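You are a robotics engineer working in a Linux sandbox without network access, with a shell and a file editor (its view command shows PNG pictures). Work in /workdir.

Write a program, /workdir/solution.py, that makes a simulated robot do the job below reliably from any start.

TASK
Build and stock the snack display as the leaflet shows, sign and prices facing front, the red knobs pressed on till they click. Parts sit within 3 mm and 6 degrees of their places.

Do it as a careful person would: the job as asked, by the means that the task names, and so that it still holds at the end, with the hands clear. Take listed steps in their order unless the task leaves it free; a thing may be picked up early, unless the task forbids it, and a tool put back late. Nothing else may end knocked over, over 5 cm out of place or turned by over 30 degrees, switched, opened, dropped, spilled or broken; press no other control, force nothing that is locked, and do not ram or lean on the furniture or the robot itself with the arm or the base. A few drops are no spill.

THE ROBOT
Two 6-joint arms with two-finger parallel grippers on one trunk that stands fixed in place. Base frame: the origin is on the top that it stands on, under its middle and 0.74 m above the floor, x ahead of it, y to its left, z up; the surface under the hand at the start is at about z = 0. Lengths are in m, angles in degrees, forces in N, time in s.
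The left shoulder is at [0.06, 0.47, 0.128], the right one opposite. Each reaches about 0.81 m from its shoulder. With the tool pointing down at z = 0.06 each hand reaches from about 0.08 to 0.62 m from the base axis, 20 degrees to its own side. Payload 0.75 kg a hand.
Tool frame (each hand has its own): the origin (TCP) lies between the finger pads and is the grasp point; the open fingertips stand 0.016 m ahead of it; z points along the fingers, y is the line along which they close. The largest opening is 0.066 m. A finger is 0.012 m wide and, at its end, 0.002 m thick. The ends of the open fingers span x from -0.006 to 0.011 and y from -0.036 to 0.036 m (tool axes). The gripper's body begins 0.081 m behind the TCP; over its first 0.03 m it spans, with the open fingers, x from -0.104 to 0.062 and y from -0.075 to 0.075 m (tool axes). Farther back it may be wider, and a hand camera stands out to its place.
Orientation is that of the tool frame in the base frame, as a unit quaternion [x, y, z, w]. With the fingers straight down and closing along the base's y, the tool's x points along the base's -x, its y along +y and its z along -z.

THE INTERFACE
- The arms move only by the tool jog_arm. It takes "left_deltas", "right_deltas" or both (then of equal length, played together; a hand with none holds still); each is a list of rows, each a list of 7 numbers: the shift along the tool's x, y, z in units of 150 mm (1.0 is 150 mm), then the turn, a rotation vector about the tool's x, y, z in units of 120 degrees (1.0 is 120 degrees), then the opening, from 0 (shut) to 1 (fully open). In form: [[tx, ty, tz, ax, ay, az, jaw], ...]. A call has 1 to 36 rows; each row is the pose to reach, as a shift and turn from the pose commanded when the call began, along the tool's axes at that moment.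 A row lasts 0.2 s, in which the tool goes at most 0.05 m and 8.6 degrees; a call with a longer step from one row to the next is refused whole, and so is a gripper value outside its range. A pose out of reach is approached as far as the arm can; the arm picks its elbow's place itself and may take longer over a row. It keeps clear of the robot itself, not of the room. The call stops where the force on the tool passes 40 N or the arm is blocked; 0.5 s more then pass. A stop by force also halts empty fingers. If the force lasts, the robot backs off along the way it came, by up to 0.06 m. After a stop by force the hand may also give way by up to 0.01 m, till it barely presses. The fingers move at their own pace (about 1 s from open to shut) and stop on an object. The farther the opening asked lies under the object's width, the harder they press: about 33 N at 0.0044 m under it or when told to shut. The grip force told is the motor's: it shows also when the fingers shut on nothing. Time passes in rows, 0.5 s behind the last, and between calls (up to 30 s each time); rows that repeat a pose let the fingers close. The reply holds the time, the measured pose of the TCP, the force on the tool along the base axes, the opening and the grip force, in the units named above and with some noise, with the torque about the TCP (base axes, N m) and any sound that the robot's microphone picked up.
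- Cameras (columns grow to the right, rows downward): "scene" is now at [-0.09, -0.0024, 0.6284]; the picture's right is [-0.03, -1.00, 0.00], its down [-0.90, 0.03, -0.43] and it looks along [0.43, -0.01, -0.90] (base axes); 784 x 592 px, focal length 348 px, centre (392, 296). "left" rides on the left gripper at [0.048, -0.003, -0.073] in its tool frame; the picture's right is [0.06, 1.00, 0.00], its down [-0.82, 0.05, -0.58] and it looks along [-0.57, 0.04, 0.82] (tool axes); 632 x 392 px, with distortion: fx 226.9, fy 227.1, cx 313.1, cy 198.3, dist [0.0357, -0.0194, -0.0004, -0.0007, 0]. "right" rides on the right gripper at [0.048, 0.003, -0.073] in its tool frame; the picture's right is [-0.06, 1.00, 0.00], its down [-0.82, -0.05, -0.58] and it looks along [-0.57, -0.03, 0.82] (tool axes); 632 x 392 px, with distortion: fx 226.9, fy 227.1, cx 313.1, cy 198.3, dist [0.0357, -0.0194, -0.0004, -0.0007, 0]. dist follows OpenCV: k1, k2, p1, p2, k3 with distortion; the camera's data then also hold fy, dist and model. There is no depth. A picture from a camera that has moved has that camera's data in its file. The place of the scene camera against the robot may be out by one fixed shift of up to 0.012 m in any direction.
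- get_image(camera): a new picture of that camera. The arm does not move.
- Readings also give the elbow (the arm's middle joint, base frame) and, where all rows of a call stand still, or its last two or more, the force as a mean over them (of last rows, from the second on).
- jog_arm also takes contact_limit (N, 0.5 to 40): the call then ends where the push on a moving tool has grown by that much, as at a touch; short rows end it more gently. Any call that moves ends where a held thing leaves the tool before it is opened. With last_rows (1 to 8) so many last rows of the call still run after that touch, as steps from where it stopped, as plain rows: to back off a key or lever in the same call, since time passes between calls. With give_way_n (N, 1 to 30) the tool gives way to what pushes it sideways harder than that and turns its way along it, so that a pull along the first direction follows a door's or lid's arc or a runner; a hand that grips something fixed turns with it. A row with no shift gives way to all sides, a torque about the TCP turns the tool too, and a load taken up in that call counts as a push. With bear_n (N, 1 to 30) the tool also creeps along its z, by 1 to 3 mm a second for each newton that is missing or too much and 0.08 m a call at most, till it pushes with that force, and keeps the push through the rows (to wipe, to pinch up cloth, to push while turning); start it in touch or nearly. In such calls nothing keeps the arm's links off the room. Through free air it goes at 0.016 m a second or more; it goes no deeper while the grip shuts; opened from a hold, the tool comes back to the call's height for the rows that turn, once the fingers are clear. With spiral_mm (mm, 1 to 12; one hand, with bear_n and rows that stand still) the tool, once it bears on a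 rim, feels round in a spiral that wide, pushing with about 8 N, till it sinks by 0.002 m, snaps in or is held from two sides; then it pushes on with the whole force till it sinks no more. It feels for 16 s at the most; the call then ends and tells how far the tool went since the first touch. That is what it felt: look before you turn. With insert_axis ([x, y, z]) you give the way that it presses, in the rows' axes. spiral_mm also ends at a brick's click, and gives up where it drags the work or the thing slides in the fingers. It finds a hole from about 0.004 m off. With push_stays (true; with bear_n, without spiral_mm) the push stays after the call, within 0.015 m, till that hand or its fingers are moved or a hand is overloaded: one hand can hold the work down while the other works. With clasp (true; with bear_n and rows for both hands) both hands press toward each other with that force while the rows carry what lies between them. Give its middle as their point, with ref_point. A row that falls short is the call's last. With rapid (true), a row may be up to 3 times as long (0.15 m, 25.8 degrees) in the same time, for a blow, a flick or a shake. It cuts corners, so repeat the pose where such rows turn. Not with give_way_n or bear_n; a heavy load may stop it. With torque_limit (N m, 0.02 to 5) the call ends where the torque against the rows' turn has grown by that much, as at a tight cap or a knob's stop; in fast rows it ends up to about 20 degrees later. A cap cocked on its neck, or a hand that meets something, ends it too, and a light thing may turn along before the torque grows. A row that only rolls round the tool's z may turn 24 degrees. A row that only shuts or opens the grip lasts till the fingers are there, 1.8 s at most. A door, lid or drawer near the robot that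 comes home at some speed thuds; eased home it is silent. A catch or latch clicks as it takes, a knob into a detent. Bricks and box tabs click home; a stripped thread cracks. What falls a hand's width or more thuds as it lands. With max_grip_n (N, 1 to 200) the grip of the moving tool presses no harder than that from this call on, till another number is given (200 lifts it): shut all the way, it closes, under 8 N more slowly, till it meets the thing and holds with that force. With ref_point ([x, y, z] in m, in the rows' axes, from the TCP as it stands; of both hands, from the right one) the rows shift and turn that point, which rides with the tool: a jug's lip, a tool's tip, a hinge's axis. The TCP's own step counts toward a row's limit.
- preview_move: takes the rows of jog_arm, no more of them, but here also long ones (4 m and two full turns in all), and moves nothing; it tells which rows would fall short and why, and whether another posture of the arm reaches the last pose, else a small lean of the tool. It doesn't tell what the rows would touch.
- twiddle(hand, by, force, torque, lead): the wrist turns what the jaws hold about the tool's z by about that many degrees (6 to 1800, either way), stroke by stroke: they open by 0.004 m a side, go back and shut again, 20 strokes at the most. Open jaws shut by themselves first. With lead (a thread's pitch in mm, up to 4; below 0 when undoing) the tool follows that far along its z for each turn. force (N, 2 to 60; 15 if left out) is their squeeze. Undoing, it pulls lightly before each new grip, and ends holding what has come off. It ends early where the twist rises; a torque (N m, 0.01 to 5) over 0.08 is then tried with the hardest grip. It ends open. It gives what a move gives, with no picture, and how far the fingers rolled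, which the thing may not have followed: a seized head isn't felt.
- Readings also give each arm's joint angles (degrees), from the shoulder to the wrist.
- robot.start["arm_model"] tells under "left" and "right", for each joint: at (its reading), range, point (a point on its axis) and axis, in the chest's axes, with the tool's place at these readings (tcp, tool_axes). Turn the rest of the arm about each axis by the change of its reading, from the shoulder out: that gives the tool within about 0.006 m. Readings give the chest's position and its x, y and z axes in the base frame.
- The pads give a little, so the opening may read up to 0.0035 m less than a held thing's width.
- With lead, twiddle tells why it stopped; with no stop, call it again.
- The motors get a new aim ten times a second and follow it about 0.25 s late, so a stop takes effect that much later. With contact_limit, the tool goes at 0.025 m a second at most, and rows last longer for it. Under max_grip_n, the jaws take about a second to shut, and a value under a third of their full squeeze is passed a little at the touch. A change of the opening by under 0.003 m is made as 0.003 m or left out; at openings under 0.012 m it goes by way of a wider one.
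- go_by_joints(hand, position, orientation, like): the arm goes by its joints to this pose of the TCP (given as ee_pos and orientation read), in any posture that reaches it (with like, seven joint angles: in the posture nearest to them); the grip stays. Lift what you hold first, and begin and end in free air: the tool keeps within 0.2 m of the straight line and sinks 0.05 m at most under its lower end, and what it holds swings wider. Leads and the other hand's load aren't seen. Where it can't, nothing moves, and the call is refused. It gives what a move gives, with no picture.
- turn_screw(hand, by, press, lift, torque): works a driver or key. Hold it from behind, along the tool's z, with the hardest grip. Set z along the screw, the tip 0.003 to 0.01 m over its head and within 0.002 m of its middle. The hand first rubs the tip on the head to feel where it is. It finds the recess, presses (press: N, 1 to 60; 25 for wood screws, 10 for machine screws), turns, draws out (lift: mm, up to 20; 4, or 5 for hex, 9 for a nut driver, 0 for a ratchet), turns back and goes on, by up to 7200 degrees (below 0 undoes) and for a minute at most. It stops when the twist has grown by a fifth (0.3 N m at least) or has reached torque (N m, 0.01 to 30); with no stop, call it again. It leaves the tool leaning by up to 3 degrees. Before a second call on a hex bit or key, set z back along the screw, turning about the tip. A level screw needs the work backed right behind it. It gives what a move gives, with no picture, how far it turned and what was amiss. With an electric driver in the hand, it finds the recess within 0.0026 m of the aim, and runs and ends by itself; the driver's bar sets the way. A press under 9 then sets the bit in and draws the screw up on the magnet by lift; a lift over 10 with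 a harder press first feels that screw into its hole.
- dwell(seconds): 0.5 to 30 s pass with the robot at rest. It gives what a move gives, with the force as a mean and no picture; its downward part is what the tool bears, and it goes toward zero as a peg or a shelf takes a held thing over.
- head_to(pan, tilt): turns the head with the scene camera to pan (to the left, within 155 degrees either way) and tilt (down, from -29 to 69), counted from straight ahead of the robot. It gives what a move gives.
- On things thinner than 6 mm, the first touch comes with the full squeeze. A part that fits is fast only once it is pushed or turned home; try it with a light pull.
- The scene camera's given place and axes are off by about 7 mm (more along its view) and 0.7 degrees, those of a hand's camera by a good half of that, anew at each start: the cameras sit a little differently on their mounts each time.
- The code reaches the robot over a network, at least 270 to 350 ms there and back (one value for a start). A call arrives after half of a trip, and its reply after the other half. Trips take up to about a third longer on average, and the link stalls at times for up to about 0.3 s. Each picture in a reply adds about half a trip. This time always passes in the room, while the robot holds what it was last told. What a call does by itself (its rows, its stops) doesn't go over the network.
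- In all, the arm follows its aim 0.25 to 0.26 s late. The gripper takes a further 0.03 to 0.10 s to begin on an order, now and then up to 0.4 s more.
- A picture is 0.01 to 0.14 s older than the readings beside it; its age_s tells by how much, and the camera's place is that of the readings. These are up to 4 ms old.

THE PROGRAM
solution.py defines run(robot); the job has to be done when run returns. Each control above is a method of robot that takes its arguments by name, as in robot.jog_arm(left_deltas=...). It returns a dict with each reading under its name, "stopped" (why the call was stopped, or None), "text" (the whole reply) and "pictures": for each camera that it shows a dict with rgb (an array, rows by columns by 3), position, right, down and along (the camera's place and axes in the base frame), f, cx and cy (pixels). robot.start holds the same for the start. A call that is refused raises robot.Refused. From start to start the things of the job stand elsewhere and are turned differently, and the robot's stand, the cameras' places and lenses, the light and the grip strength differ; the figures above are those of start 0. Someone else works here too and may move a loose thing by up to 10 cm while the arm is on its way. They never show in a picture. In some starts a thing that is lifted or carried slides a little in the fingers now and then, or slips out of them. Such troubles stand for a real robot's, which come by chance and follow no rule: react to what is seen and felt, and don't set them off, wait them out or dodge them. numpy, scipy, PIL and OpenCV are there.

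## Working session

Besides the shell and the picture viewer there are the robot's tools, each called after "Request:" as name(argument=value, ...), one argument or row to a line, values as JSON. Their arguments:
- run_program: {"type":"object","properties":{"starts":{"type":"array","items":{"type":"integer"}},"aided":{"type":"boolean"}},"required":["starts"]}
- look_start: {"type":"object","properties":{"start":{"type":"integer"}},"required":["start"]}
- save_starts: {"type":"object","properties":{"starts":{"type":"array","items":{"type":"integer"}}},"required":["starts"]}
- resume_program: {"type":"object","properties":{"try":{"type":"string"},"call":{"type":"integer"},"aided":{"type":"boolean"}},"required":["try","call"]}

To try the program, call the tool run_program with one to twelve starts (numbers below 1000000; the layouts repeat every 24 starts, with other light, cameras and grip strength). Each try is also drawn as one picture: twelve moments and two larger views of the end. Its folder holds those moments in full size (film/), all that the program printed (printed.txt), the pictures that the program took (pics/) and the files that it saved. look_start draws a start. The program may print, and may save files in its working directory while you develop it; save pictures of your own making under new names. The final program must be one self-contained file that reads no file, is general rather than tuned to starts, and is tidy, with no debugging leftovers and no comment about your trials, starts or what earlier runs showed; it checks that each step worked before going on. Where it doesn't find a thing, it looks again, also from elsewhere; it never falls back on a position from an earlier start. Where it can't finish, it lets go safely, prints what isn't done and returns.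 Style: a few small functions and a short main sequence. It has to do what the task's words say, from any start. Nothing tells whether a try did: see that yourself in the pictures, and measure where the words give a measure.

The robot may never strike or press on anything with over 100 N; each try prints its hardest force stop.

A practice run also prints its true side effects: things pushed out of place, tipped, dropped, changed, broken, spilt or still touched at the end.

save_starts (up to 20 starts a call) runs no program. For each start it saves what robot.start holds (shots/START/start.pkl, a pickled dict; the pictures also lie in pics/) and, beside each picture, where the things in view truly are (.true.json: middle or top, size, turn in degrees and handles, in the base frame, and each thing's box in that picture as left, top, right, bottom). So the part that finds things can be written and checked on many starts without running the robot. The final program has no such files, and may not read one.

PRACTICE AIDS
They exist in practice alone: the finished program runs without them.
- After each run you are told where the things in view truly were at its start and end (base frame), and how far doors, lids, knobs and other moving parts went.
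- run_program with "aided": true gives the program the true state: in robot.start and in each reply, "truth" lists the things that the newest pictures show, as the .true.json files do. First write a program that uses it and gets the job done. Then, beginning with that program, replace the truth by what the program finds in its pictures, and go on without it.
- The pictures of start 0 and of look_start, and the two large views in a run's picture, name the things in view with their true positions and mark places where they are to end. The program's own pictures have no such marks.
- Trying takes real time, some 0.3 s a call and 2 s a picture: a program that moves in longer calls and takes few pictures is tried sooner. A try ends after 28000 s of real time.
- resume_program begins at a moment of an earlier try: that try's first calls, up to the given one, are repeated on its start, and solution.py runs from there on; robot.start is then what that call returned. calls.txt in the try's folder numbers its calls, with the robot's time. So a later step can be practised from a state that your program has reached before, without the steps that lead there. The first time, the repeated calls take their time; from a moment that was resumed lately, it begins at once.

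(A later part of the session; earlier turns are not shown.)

```bash
cd /workdir; ls; wc -l src/*.py
```

```text
build.sh
dev
exp
leaf.py
pics
runs
shots
solution.py
src
src_019
start0
v
  135 src/a_geometry.py
  113 src/b_parts.py
  162 src/c_belief.py
  233 src/d_vision.py
  313 src/e_world.py
  338 src/f_plan.py
  165 src/g_arm.py
  418 src/h_job.py
 1877 total
```

```bash
cd /workdir; cat src/h_job.py
```

```text
# ---------------------------------------------------------------- the job

class Seat:
    """Where a part goes in. Its mouth lies amid one or two points (mm) of the parts that bear it; it sinks by depth from there."""

    def __init__(self, name, kind, bearers, depth, colour=None):
        self.name, self.kind, self.bearers, self.depth, self.colour = name, kind, bearers, depth * MM, colour
        self.part = None

    def points(self):
        return np.array([carry(seat.part.pose(), np.array([point]) * MM)[0] for seat, point in self.bearers])

    def mouth(self, world):
        points, T = self.points(), world.plinth.pose()
        along = T[:3, :3].T @ (points[-1] - points[0])
        T[:3, 3] = points.mean(0)
        return T @ spin(Z, np.arctan2(along[Y], along[X] + 1e-9))

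    def ready(self):
        return not self.part and all(seat.part for seat, _ in self.bearers)

    def takes(self, part):
        return part.kind == self.kind and self.colour in (None, part.colour) and not part.seated

    def home(self, world):
        return self.mouth(world) @ shift(z=-self.depth)


def leaflet_steps(world):
    """The seats, in the order of the leaflet."""
    plinth, hands = Seat('plinth', 'plinth', [], 0), {'left': -1, 'right': 1}
    plinth.part = world.plinth
    masts = [Seat(f'{name} mast', 'mast', [(plinth, (s * MAST_X, MAST_Y, PLATE))], SOCKET) for name, s in hands.items()]
    header = Seat('header', 'header', [(mast, (0, 0, 208)) for mast in masts], 65.5)
    knobs = [Seat(f'{name} knob', 'knob', [(mast, (0, 0, 208))], 10) for name, mast in zip(hands, masts)]
    risers = [Seat(f'{name} riser', 'riser', [(plinth, (s * PEG_X, REAR_ROW, 36))], 14) for name, s in hands.items()]
    shelves = {'lower': Seat('lower shelf', 'shelf', [(plinth, (s * PEG_X, FRONT_ROW, 36)) for s in (-1, 1)], 14),
               'upper': Seat('upper shelf', 'shelf', [(riser, (0, 0, 54)) for riser in risers], 14)}
    bags = [Seat(f'{row} {colour} bag', 'bag', [(shelves[row], (COLUMNS[colour] + s * 26, 0, 24)) for s in (-1, 1)], 16, colour)
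            for row in ('upper', 'lower') for colour in ('green', 'pink', 'blue')]
    tags = [Seat(f'{colour} tag', 'tag', [(plinth, (x, TAG_ROW, PLATE))], 12, colour) for colour, x in COLUMNS.items()]
    return masts + [header] + knobs + risers + list(shelves.values()) + bags + tags


DOWN, AWKWARD = -np.eye(3)[Z], 8
SLIP = np.diag(np.square([4 * MM, 0.5 * MM, 4 * MM, 1.5 * DEG, 6 * DEG, 1.5 * DEG]))
LOOKOUTS = np.array([(x, y, 0.02) for x in (0.1, 0.3, 0.52) for y in (-0.38, -0.13, 0.13, 0.38)])


def choose(world, seat):
    """The part for a seat, and its next move."""
    moves, trouble = [], Trouble(f'no {seat.kind} is to be seen')
    for part in filter(seat.takes, world.known()):
        try:
            moves.append((part, plan_move(world, part, seat.home(world), seat.depth + 8 * MM)))
        except Trouble as error:
            trouble = error
    if not moves:
        raise trouble
    return min(moves, key=lambda entry: entry[1].cost)


def foresee(world, seats):
    """Builds in thought. Returns a part that the display would be in the way of by its turn, with a move that prevents it."""
    future, seats = copy.deepcopy((world, seats))
    for seat in seats:
        waiting = list(filter(seat.takes, future.known()))
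        if not (waiting and seat.ready()):
            continue
        part, cost = waiting[0], np.inf
        with contextlib.suppress(Trouble):
            part, move = choose(future, seat)
            cost = move.cost
        if cost > AWKWARD:
            with contextlib.suppress(Trouble):
                real = world.parts[future.parts.index(part)]
                early = plan_move(world, real, seat.home(future), seat.depth + 8 * MM, Room.of(future, [part]))
                if early.cost < min(cost - 2, FAR_FETCHED):
                    return real, early
        part.local, part.seated, seat.part = seat.home(future), True, part
    return None


def sits(part, home):
    """A seat holds a part from all sides, so what tells most is whether it has gone down."""
    off, tilt = carry(inv(home), part.middle()[None])[0] - part.shape.middle, step_of(inv(home) @ part.pose())[3:]
    return -8 * MM < off[Z] < 4 * MM and norm(off[:2]) < 5 * MM and norm(tilt[:2 + bool(part.shape.turns)]) < 8 * DEG


class Insertion:
    """Rolls a held part into its seat; where it stands on the rim, lifts it and tries again a little aside, or from another side."""

    def __init__(self, job, arm, seat, turn):
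        self.job, self.world, self.arm, self.part, self.seat, self.turn = job, job.world, arm, arm.load, seat, turn
        self.supports = list(dict.fromkeys([self.world.plinth] + [bearer.part for bearer, _ in seat.bearers]))
        self.aside = np.eye(4)
        self.ways = best_entries(self.world, arm.side, self.part, arm.grip.width, self.place)
        self.way = self.ways[0]

    def place(self, T):
        """The pose of the hand that holds the part at T over the mouth."""
        return self.seat.mouth(self.world) @ self.aside @ T @ self.turn @ inv(self.part.local)

    def where(self):
        return step_of(inv(self.seat.mouth(self.world) @ self.aside) @ self.part.pose() @ inv(self.turn))

    def look(self):
        verdicts = self.job.look(self.arm, self.part, *self.supports)
        if {verdicts.get(support) for support in self.supports} - {None} == {False} and self.where()[Z] > 0:
            before = self.seat.points()
            self.job.glance()
            if norm(self.seat.points() - before).max() > 8 * MM:
                raise Trouble(f'the place for the {self.part} is not where it was')

    def come_over(self):
        """Stops nearby, where the load and the fingers hide least of the seat."""
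        arm, world, T = self.arm, self.world, self.place(shift(z=10 * MM) @ self.way[0])
        route, best = Route(world, arm.side, arm.grip.width, self.part, 0), (-1, T)
        for offset in [np.zeros(3)] + [np.r_[at, z] * MM for z in (5, 35) for radius in (22, 45) for at in disc(radius, corners=8)]:
            poses = shift(*np.outer([1, 0.6, 0.3], offset).T) @ T
            if within_limits(readings(world, arm.side, poses)).all() and np.all(route.gaps(inverse(arm.side, poses)) > [15 * MM, 10 * MM, 6 * MM]):
                sight = np.sqrt(world.sight(arm.side, poses[0], self.supports, self.seat.points())).sum() / (1 + 4 * norm(offset))
                best = max(best, (sight, poses[0]), key=lambda option: option[0])
        arm.travel(best[1])
        self.look()

    def line_up(self, extra=0.0):
        """Comes down to the mouth the way the entry goes on, which takes up the joints' slack."""
        arm, lift = self.arm, shift(z=max(0, 6 * MM + extra - self.where()[Z])) @ self.arm.tool.pose()
        first, second = (self.place(shift(z=extra) @ T) for T in self.way[:2])
        arm.must_follow(arm.line(lift, 5 * MM) + arm.line(first, start=lift) + [arm.tool.reading_for(second)], 0.6, ease=False)
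        if not extra:
            self.look()
        return norm(self.where()[:3] - self.way[1, :3, 3]) < 2.2 * MM

    def roll_in(self):
        for k, station in enumerate(self.way[2:], 2):
            if self.arm.step(self.place(station), free=k == 2) or self.where()[Z] > max(station[Z, 3] + 5 * MM, -1.5 * MM):
                return False
        self.look()
        return self.where()[Z] < -3 * MM and norm(self.where()[3:5]) < (2 if self.part.kind in ('header', 'shelf') else 7) * DEG

    def sink(self):
        self.aside = np.eye(4)
        self.arm.follow(self.arm.line(self.place(shift(z=-self.seat.depth - MM))), 0.7, ease=False, free=False, contact_limit=25)
        return self.where()[Z] < -0.55 * self.seat.depth - 0.4 * max(0, self.seat.depth - 20 * MM)

    def click(self):
        """Presses harder and harder till the click is heard, and eases off."""
        for force in (14, 20, 26, 32):
            if not self.arm.clicked:
                self.arm.press(force)
        self.arm.press(1, 20)
        if not self.arm.clicked:
            self.look()
        return self.arm.clicked or self.where()[Z] < -9 * MM

    def run(self):
        self.come_over()
        for attempt in range(8):
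            if attempt % 2 == 0:
                self.way = self.ways[attempt // 2 % len(self.ways)]
                self.line_up(8 * MM)
            self.aside = shift(*RANDOM.normal(0, 0.25 * MM * min(attempt, 5), 3) * [1, 1, 0.6])
            any(self.line_up() for _ in range(3))
            hooked = self.roll_in()
            if (hooked or self.arm.clicked) and self.click() if self.part.kind == 'knob' else hooked and self.sink():
                return
        raise Trouble(f'the {self.part} does not go in')


class Job:
    def __init__(self, robot):
        self.robot, start = robot, robot.start
        self.world = World({side: joints_in(start, side) for side in SIDES}, start['pictures'])
        self.arms = {side: Arm(robot, self.world, side) for side in SIDES}
        self.seats, self.upset = leaflet_steps(self.world), False
        for side in SIDES:
            self.world.align_camera(self.world.picture(side, start['pictures'][side]))

    def snap(self, camera):
        return self.world.picture(camera, self.robot.get_image(camera=camera)['pictures'][camera])

    def look(self, arm, *subjects):
        """Takes a picture from a hand, and tells which of the subjects are where they are thought to be."""
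        for part in subjects:
            if part is arm.load:
                part.loosen(SLIP / 64, arm.tool.pose())
            else:
                part.loosen(doubt(0.3, 0.15, 0.15, 0.2) if part.parent else doubt(0.3, 0, 0, 0.2), shift(*part.middle()))
        picture = self.snap(arm.side)
        verdicts = self.world.track(picture, subjects)
        for slip in (1, 4):
            if verdicts.get(arm.load) is False:
                arm.load.loosen(slip * SLIP, arm.tool.pose())
                verdicts[arm.load] = self.world.confirm(picture, arm.load)
        return verdicts

    def check(self, arm, part):
        if self.look(arm, part).get(part) is False:
            part.doubted = True
            raise Trouble(f'the {part} is not where it was')

    def glance(self):
        """Checks the loose parts with the scene camera, and finds those that have moved."""
        world, picture = self.world, self.snap('scene')
        for part in world.loose():
            part.loosen(doubt(0.5, 0, 0, 0.3), shift(*part.middle()))
        verdicts = world.track(picture, world.loose())
        for part in world.parts:
            if not part.parent and not verdicts.get(part) and (part in verdicts or not part.known):
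                detect(world, picture, part)
            if part is world.plinth and not world.leaflet:
                world.leaflet = find_leaflet(world, picture)

    def survey(self, floor=0.075):
        for arm in self.arms.values():
            arm.park(floor)
        self.glance()

    def views(self, target, count, toward=None):
        """Takes a hand to views of a point, one after the other; the nearer hand goes first."""
        for side in sorted(SIDES, key=lambda side: norm(shoulder(side) - target)):
            for T in viewpoints(self.world, side, target, count, toward):
                arm = self.use(side)
                arm.travel(T)
                yield arm

    def search(self, part):
        """Looks from a hand where a part was seen last, and then all over the table."""
        last = part.middle() * [1, 1, 0.2]
        for target in [last, last] + sorted(LOOKOUTS, key=lambda lookout: norm(lookout - last)):
            for arm in itertools.islice(self.views(target, 1), 1):
                picture = self.snap(arm.side)
                if (self.world.track(picture, [part]).get(part) or detect(self.world, picture, part)) and norm(part.middle() - arm.tool.pose()[:3, 3]) < 0.33:
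                    part.doubted = False
                    return
        part.known = part.doubted = False
        raise Trouble(f'the {part} is not to be found')

    def read_print(self, part):
        views = self.views(part.middle(), 2, part.pose()[:3, Y])
        while part.print_votes < 1 and (arm := next(views, None)):
            self.check(arm, part)
        if part.print_votes < 0.3:
            raise Trouble(f'the print on the {part} is not to be seen')

    def begin(self):
        """Finds all parts, and looks at the plinth from several sides, which tells how the arms' readings are off."""
        for arm in self.arms.values():
            arm.rise()
        self.robot.head_to(pan=0, tilt=58)
        self.survey(0.22)
        if not self.world.plinth.known:
            raise Trouble('the plinth is not to be seen')
        for arm in self.views(self.world.plinth.middle(), 3):
            self.check(arm, self.world.plinth)
        self.find_all()

    def find_all(self):
        for part in self.world.parts:
            if not part.parent and (part.doubted or not (part.known or self.upset)):
                with contextlib.suppress(Trouble):
                    self.search(part)

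    def use(self, side):
        """Gets the other arm out of the way of this one."""
        self.arms['left' if side == 'right' else 'right'].park()
        return self.arms[side]

    def pick(self, arm, part, move):
        def grasp(back=0.0):
            return part.pose() @ move.pick_turn @ move.grip.pose @ shift(z=-back)

        facing = part.pose()[:3, Y]
        part.tried[arm.side, move.grip] += 1
        arm.fingers(opening_for(move.grip.width, PICK_PLAY))
        arm.travel(grasp(move.grip.back))
        self.check(arm, part)
        if facing @ part.pose()[:3, Y] < 0.9 and part.shape.turns:
            raise Trouble(f'the {part} is turned another way')
        if norm(arm.tool.pose()[:3, 3] - grasp(move.grip.back)[:3, 3]) > 25 * MM:
            arm.must_follow(arm.line(grasp(move.grip.back)))
            self.check(arm, part)
        arm.approach(grasp(), grasp()[:3, Z] * move.grip.back, 1.8 * MM)
        arm.take(part, move)
        arm.must_follow(arm.line(shift(z=LIFT * (2.2 if part.pose()[Z, 3] > 0.14 else 1)) @ arm.tool.pose()))
        self.look(arm, part)

    def set_down(self, arm, move):
        """Leaves the load at a spot on the table."""
        def over(height):
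            return shift(z=height) @ move.spot @ move.put_turn @ inv(part.local)

        part = arm.load
        arm.travel(over(LIFT))
        self.look(arm, part)
        arm.approach(over(3 * MM), DOWN * 15 * MM, 4 * MM, ease=False)
        arm.step(over(-2 * MM), free=False)
        arm.release(PICK_PLAY)
        part.turn(inv(move.put_turn))
        part.attach(None)
        part.loosen(doubt(1.5, 1.5, 3, 2))
        T = part.pose()
        part.pin(None, shift(*T[:2, 3]) @ spin(Z, np.arctan2(T[Y, X], T[X, X])), doubt(50, 0.2, 0.15, 50))
        arm.back_off()
        self.check(arm, part)

    def shift_part(self, part, move):
        arm = self.use(move.side)
        self.pick(arm, part, move)
        self.set_down(arm, move)
        part.tried[arm.side, move.grip] -= 1

    def leave(self, arm, seat):
        """Lets go of a part in its seat, and checks that it sits there; a knob's click is proof of that."""
        world, part = self.world, arm.load
        arm.release(widest_play(world, arm.side, part, arm.grip))
        part.reset(world.plinth, inv(world.plinth.pose()) @ seat.home(world), doubt(0.4, 0.4, 0.3, 0.5))
        part.seated, seat.part = True, part
        arm.back_off()
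        if not (arm.clicked and part.kind == 'knob'):
            self.verify(arm, seat)

    def verify(self, arm, seat):
        """Looks at a seat, from up to three sides; a part that does not sit there counts as loose again."""
        world, part, verdicts = self.world, seat.part, []
        for arm in itertools.chain([arm], itertools.islice(self.views(part.middle(), 2), 2)):
            part.loosen(doubt(1, 6, 2, 2))
            verdicts.append(self.look(arm, part, world.plinth).get(part))
            if verdicts[-1] and sits(part, seat.home(world)):
                break
        else:
            if set(verdicts) != {None}:
                part.attach(None)
                part.seated, part.doubted, seat.part = False, not verdicts[-1], None
                raise Trouble(f'the {part} does not sit in its place')
        part.reset(world.plinth, inv(world.plinth.pose()) @ seat.home(world), doubt(0.4, 0.4, 0.3, 0.5))

    def prepare(self):
        """Moves those parts beforehand that the display would be in the way of."""
        for part in self.world.loose():
            if part.kind in PRINTS:
                self.read_print(part)
        for _ in range(8):
            if not (early := foresee(self.world, self.seats)):
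                return
            self.shift_part(*early)
            self.glance()

    def install(self, seat):
        """Brings a part to a seat, setting it down to grip it anew as often as that takes."""
        if seat.part:
            return
        self.glance()
        if not any(map(seat.takes, self.world.known())):
            self.search(next(filter(seat.takes, self.world.parts)))
        for _ in range(5):
            if seat.kind in PRINTS:
                self.read_print(next(filter(seat.takes, self.world.known())))
            part, move = choose(self.world, seat)
            if move.spot is None:
                arm = self.use(move.side)
                self.pick(arm, part, move)
                Insertion(self, arm, seat, move.put_turn).run()
                self.leave(arm, seat)
                return
            self.shift_part(part, move)
        raise Trouble(f'the {seat.kind} does not get nearer to its place')

    def recover(self):
        """Empties the hands, and finds out anew where everything is."""
        for arm in self.arms.values():
            arm.settle()
        self.glance()
        self.survey()
        for arm in self.arms.values():
            if arm.load:
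                self.set_down(arm, plan_rest(self.world, arm.load, arm.side, arm.grip))
        self.find_all()

    def persist(self, step, *arguments, tries=4):
        """Tries a step till it works, and tells whether it did."""
        for _ in range(tries):
            try:
                if self.upset:
                    self.recover()
                    self.upset = False
                step(*arguments)
                return True
            except (Trouble, self.robot.Refused, ValueError, ArithmeticError) as trouble:
                print(f'Trouble: {trouble}')
                self.upset = True
        return False

    def build(self):
        for seat in self.seats:
            if not self.persist(self.install, seat, tries=8):
                return

    def finish(self):
        """Leaves the hands empty and clear, and tells what is not done."""
        if not self.persist(self.survey):
            for arm in self.arms.values():
                with contextlib.suppress(Trouble, self.robot.Refused):
                    arm.let_down()
        missing = [seat.name for seat in self.seats if not seat.part]
        print('Not in place: ' + ', '.join(missing) if missing else 'The display is built and stocked.')


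def run(robot):
    job = Job(robot)
    if job.persist(job.begin):
        job.persist(job.prepare)
        job.build()
    job.finish()
```

```bash
cd /workdir; cat src/b_parts.py src/g_arm.py
```

```text
# ---------------------------------------------------------------- the parts (mm; origin under the middle, front towards -y)

def disc(radius, x=0, y=0, corners=24):
    angles = np.arange(corners) * 2 * np.pi / corners
    return np.c_[x + radius * np.cos(angles), y + radius * np.sin(angles)]


def rect(width, depth, x=0, y=0, radius=0):
    corners = np.array([[1, 1], [-1, 1], [-1, -1], [1, -1]]) * [width / 2 - radius, depth / 2 - radius] + [x, y]
    if not radius:
        return corners
    return np.vstack([c + disc(radius, corners=16)[np.arange(4 * k, 4 * k + 5) % 16] for k, c in enumerate(corners)])


def prism(ring, low, high):
    return [(ring, low), (ring, high)]


def lathe(profile, x=0, y=0):
    return [(disc(radius, x, y, 24 if profile[0][0] > 5 else 12), z) for radius, z in profile]


def ball(radius, top):
    return lathe([(radius * np.cos(a), top - radius + radius * np.sin(a)) for a in np.r_[-60:76:15, 87] * DEG])


def block(width, depth, low, high, x=0, y=0, radius=0):
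    """A box with rounded upright edges: middle, half sizes, radius."""
    return np.array([x, y, (low + high) / 2, width / 2, depth / 2, (high - low) / 2, radius]) * MM


def post(radius, low, high, x=0, y=0):
    return block(2 * radius, 2 * radius, low, high, x, y, radius)


def faces_of(rings):
    """The corners of a convex solid, ring by ring, and the outward normals under, between and over the rings."""
    corners = np.array([np.c_[ring, np.full(len(ring), z)] for ring, z in rings]) * MM
    along = np.roll(corners, -1, 1) - corners
    cap = np.tile([0.0, 0.0, 1.0], (1, corners.shape[1], 1))
    return corners, np.concatenate([-cap, unit(np.cross(along[:-1] + along[1:], corners[1:] - corners[:-1])), cap])


class Shape:
    """Convex solids and the rims of holes, as points along their edges; blocks stand in for them in collisions."""

    def __init__(self, solids, rims=(), blocks=(), turns=2, tan=()):
        self.blocks, self.turns, self.planes, self.hulls = np.array(blocks), turns, [], []
        edges, painted = [], []
        for k, rings in enumerate(solids):
            corners, normals = faces_of(rings)
            sides = normals[1:-1]
            for edge in ((corners, np.roll(corners, -1, 1), normals[:-1], normals[1:]),
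                         (corners[:-1], corners[1:], sides, np.roll(sides, 1, 1))):
                edges.append(np.stack(edge, -2).reshape(-1, 4, 3))
                painted += [k not in tan] * len(edges[-1])
            flat = normals.reshape(-1, 3)
            self.planes.append(np.unique(np.c_[flat, (flat @ corners.reshape(-1, 3).T).max(1)].round(6), axis=0))
            self.hulls.append(corners.reshape(-1, 3))
        for ring, z in rims:
            corners, normals = faces_of(prism(ring, z, z + 1))
            edges.append(np.stack([corners[0], np.roll(corners[0], -1, 0), normals[-1], normals[-1]], 1))
            painted += [False] * len(ring)
        self.sample(np.vstack(edges), np.array(painted))
        self.corners = np.vstack(self.hulls)
        self.middle = (self.corners.min(0) + self.corners.max(0)) / 2
        self.outline = self.points[np.unique(np.round(self.points / (12 * MM)), axis=0, return_index=True)[1]]

    def sample(self, edges, painted):
        span = edges[:, 1] - edges[:, 0]
        counts = np.ceil(norm(span) / (1.5 * MM)).astype(int)
        k = np.repeat(np.arange(len(edges)), counts)
        share = np.concatenate([(np.arange(n) + 0.5) / n for n in counts])
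        self.points, self.steps = edges[k, 0] + share[:, None] * span[k], span[k] / counts[k, None]
        self.normals, self.painted = edges[k, 2:], painted[k]
        bend = (self.normals[:, 0] * self.normals[:, 1]).sum(1)
        self.sharp = (bend < 0.6) | ((bend > 0.9999) & (self.normals[:, 0, Z] > 0.9999))


PLATE, SOCKET, MAST_X, MAST_Y, PEG_X, FRONT_ROW, REAR_ROW, TAG_ROW, PITCH = 22, 12, 98, 78, 108, -36, 24, -82, 66
PEGS = [(s * PEG_X, y) for s in (-1, 1) for y in (FRONT_ROW, REAR_ROW)]
COLUMNS = {'pink': -PITCH, 'green': 0, 'blue': PITCH}
SHAPES = {
    'plinth': Shape([prism(rect(260, 204, radius=8), 2, PLATE)] + [lathe([(4, PLATE), (4, 33.5), (2.9, 36)], *at) for at in PEGS],
                    [(disc(12.6, s * MAST_X, MAST_Y), PLATE) for s in (-1, 1)] + [(rect(37.2, 15.2, x, TAG_ROW), PLATE) for x in COLUMNS.values()],
                    [block(260, 204, 0, PLATE)] + [post(4, PLATE, 36, *at) for at in PEGS], turns=1, tan=range(1, 5)),
    'mast': Shape([lathe([(12, 0), (12, 29)]), lathe([(9, 29), (9, 142.5)]), lathe([(6, 142.5), (6, 208)])], (),
                  [post(12, 0, 29), post(9, 29, 143), post(6, 143, 208)], turns=0),
    'header': Shape([prism(disc(11, s * MAST_X), 0, 55) for s in (-1, 1)] + [prism(rect(180, 6), 0, 55)],
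                    [(disc(6.6, s * MAST_X), 55) for s in (-1, 1)],
                    [post(11, 0, 55, s * MAST_X) for s in (-1, 1)] + [block(180, 6, 0, 55)]),
    'knob': Shape([lathe([(11, 0), (11, 11)]), ball(13.5, 32)], (), [post(13.5, 0, 32)], turns=0),
    'riser': Shape([lathe([(14, 0), (14, 40)]), lathe([(4, 40), (4, 51.5), (2.9, 54)])], (), [post(14, 0, 40), post(4, 40, 54)], turns=0),
    'shelf': Shape([prism(rect(240, 40, radius=4), 0, 24)],
                   [(disc(4.4, s * PEG_X, corners=12), 24) for s in (-1, 1)] + [(rect(53.2, 27.2, x), 24) for x in COLUMNS.values()],
                   [block(240, 40, 0, 24)]),
    'bag': Shape([[(rect(52, depth), z) for depth, z in ((26, 0), (26, 41), (19, 56), (3, 71))], prism(rect(52, 3), 71, 80)], (),
                 [block(52, 26, 0, 50), block(52, 21, 50, 62), block(52, 12, 62, 71), block(52, 4, 71, 80)]),
    'tag': Shape([prism(rect(36, 14), 0, 32)], (), [block(36, 14, 0, 32)]),
}
KIT = ([('plinth', 'black')] + [('header', 'yellow')] + 2 * [('shelf', 'white')] + [('bag', c) for c in COLUMNS for _ in (0, 1)]
       + [('tag', c) for c in COLUMNS] + 2 * [('knob', 'red')] + 2 * [('mast', 'tan')] + 2 * [('riser', 'tan')])


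@functools.lru_cache(maxsize=8)
def fingers(width, whole=False):
    """The two fingers in the tool's axes, with or without their roots; only the edges that stand out against the room are kept."""
    tip, root = ((-24.2, 23.3, 6.6, 28, -50), (0.1, 10.3, 0, 2, 15.7)), ((-29, 32, 7, 33, -72), (-24.2, 29, 6.6, 31, -48))
    shape = Shape([[(rect(b - a, outer - inner, (a + b) / 2, s * (width / MM + inner + outer) / 2), z) for a, b, inner, outer, z in sections]
                   for s in (-1, 1) for sections in (tip, root)[:1 + whole]], blocks=[block(20, 20, -50, 16)])
    shape.sharp[:] = False
    shape.normals[shape.points[:, Z] < np.where(shape.points[:, X] < 0, -48, -20) * MM] = 0
    return shape


# ---------------------------------------------------------------- moving an arm

GENTLE = 6


class Arm:
    """Drives one arm by its joint readings. Each joint trails its aim by some slack, so the aims lead by as much."""

    SLACK = np.array([0.15, 0.9, 0.5, 0.3, 0.33, 0.15]) * DEG

    def __init__(self, robot, world, side):
        self.robot, self.world, self.side, self.tool = robot, world, side, world.tools[side]
        self.aim, self.jaw, self.reply = self.tool.q.copy(), 1.0, robot.start
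        self.load, self.grip, self.least, self.clicked = None, None, 0.0, False

    def jog(self, aims, **options):
        """Plays the aims as rows; returns why the arm stopped short, if it did."""
        while len(aims):
            steps = step_of(inv(forward(self.side, self.aim)) @ forward(self.side, aims[:36]))
            count = np.argmax(np.r_[norm(steps[:, 3:]) > 160 * DEG, True])
            rows = np.c_[steps[:, :3] / 0.15, steps[:, 3:] / (120 * DEG), np.full(len(steps), self.jaw)][:count]
            self.reply = reply = self.robot.jog_arm(**{f'{self.side}_deltas': rows.tolist()}, **options)
            self.tool.move_to(joints_in(reply, self.side))
            self.world.widths[self.side] = reply[f'{self.side}_width']
            self.clicked |= 'snap' in str(reply.get('heard'))
            reason = reply['stopped'] or next((key for key in reply if 'out of reach' in key), None)
            self.aim, aims = self.tool.q.copy() if reason else aims[count - 1], aims[count:]
            self.feel_load()
            if reason:
                return reason
        return None

    def rows_through(self, aims, pace):
        """Spreads the way through the aims over rows that are short enough."""
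        rows = []
        for a, b in zip([self.aim] + aims, aims):
            shares = np.linspace(0, 1, 40)
            T = forward(self.side, a + np.outer(shares, b - a))
            steps = step_of(inv(T[:-1]) @ T[1:])
            walked = np.r_[0, np.cumsum(np.maximum(norm(steps[:, :3]) / 0.046, norm(steps[:, 3:]) / (8 * DEG)) + 1e-9)] / pace
            rows += list(a + np.outer(np.interp(np.linspace(0, walked[-1], 2 + int(walked[-1]))[1:], walked, shares), b - a))
        return np.array(rows)

    def follow(self, path, pace=1.0, ease=True, free=True, **options):
        """Takes the joints through the readings in path, and leaves them at ease or ready to go on the same way."""
        path = np.vstack([self.tool.q, *path])
        if not np.isfinite(path).all():
            raise Trouble(f'the {self.side} arm cannot reach that far')
        ways = (np.diff(path, axis=0) / (0.08 * DEG)).clip(-1, 1)
        aims = list(path + np.vstack([ways[:1], ways]) * self.SLACK)
        reason = self.jog(self.rows_through(aims + [aims[-1], path[-1]] * ease, pace), **options)
        if free and not reason:
            self.aim = self.aim + 0.85 * abs(ways[-1]) * (self.tool.q - path[-1])
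        return reason

    def must_follow(self, path, pace=1.0, ease=True):
        reason = self.follow(path, pace, ease)
        if reason:
            raise Trouble(f'the {self.side} arm was {reason}')

    def line(self, T, step=12 * MM, start=None):
        """The readings along the straight line to a true pose of the tool."""
        here = self.tool.pose() if start is None else start
        way = step_of(inv(here) @ T)
        count = 1 + int(max(norm(way[:3]) / step, norm(way[3:]) / (4 * DEG)))
        return [self.tool.reading_for(here @ motion(way * k / count)) for k in range(1, count + 1)]

    def approach(self, T, way, within, ease=True):
        """Comes in to a pose along a way, and does so anew while it misses sideways; every move scatters a little."""
        for tries in range(4):
            start = shift(*-way * (1 if tries == 0 else 8 * MM / norm(way))) @ T
            self.must_follow(self.line(start) + self.line(T, start=start), ease=ease)
            miss = self.tool.pose()[:3, 3] - T[:3, 3]
            if norm(np.cross(miss, unit(way))) < within * (1 + 0.2 * tries) and abs(miss @ unit(way)) < 2 * MM:
                return

    def step(self, T, free):
        """One short move that leaves the joints ready to go on the same way."""
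        return self.follow([self.tool.reading_for(T)], 0.5, ease=False, free=free)

    def press(self, force, rows=6):
        """Bears straight down for a moment."""
        axis = -forward(self.side, self.aim)[:3, :3].T @ forward(self.side, self.tool.q)[:3, :3] @ self.tool.pose()[Z, :3]
        start, aim = self.tool.q, self.aim
        self.jog(np.array([aim] * rows), bear_n=force, insert_axis=axis.tolist())
        self.aim = aim + self.tool.q - start

    def travel(self, T, floor=0.075):
        """Backs out of where it is, and goes round everything till it stands clear on the way in to a pose."""
        route, goal = Route(self.world, self.side, self.world.widths[self.side], self.load, floor), self.tool.reading_for(T)
        if not np.isfinite(goal).all():
            raise Trouble(f'the {self.side} arm cannot reach that far')
        offsets = [self.tool.offsets(q) for q in (self.tool.q, goal)]
        out, back = (route.way_out(q + offset, np.eye(3)[Z] if self.load else -forward(self.side, q + offset)[:3, Z])
                     for q, offset in zip((self.tool.q, goal), offsets))
        self.must_follow([q - self.tool.offsets(q) for q in out[1:] + route.between(out[-1], back[-1])])

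    def park(self, floor=0.075):
        T = shift(0.25, 0.45 * SIDES[self.side], 0.28) @ spin(Y, np.pi)
        if abs(inverse(self.side, T) - self.tool.q).max() > 10 * DEG:
            self.travel(T, floor)

    def rise(self):
        """Lifts the hand over the tallest part, before anything is known of the table."""
        q = self.tool.q.copy()
        while forward(self.side, q)[Z, 3] < 0.28:
            q[1] -= DEG
        self.must_follow([q])

    def fingers(self, width, **options):
        """Moves the fingers alone, and returns their opening."""
        self.jaw = width / OPENING
        self.jog(np.array([self.aim] * 2), **options)
        return self.world.widths[self.side]

    def take(self, part, move):
        """Shuts the fingers on a part, which rides on the hand from now on; the pads centre and square it."""
        self.grip = grip = move.grip
        width = self.fingers(0, max_grip_n=GENTLE if part.kind == 'bag' else 200)
        if not max(0.85 * grip.width - 2.5 * MM, 0.3 * MM) < width < grip.width + 3 * MM:
            part.doubted = True
            raise Trouble(f'the fingers shut on {width / MM:.0f} mm, which is not the {part}')
        part.turn(move.pick_turn)
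        part.attach(self.tool)
        part.loosen(np.diag(np.square([0.5 * MM, 4 * MM, 0.5 * MM, 3 * DEG, 1 * DEG, 4 * DEG])), self.tool.pose())
        A = adjoint(grip.pose)
        part.pin(self.tool, inv(grip.pose), A @ np.diag(np.square([9 * MM, 0.5 * MM, 9 * MM, 0.7 * DEG, 9 * DEG, 0.7 * DEG])) @ A.T)
        self.load, self.least, self.clicked = part, 0.5 * width, False

    def feel_load(self):
        if self.load and self.world.widths[self.side] < self.least:
            part, self.load = self.load, None
            part.attach(None)
            part.known, part.doubted = False, True
            raise Trouble(f'the {part} has slipped out of the fingers')

    def release(self, play):
        self.load = None
        self.fingers(opening_for(self.grip.width, play), max_grip_n=200)
        self.aim = self.aim.clip(self.tool.q - 1.2 * self.SLACK, self.tool.q + 1.2 * self.SLACK)

    def settle(self):
        """After a mishap: makes sure of the load, or else opens the fingers."""
        if self.jaw == 0:
            with contextlib.suppress(Trouble):
                self.jog(np.array([self.aim] * 8))
            if not self.load:
                self.release(PICK_PLAY)

    def let_down(self):
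        """The last resort: lowers the load till it stands on something, lets go, and draws back."""
        if self.load:
            drop = carry(self.load.pose(), self.load.shape.corners)[:, Z].min()
            self.follow(self.line(shift(z=-drop) @ self.tool.pose()), 0.5, ease=False, free=False, contact_limit=15)
            self.release(PICK_PLAY)
            self.back_off()

    def back_off(self):
        self.must_follow(self.line(self.tool.pose() @ shift(z=-self.grip.back)))


def joints_in(reply, side):
    return inverse(side, pose(Rotation.from_quat(reply[f'{side}_orientation']), reply[f'{side}_ee_pos']))
```

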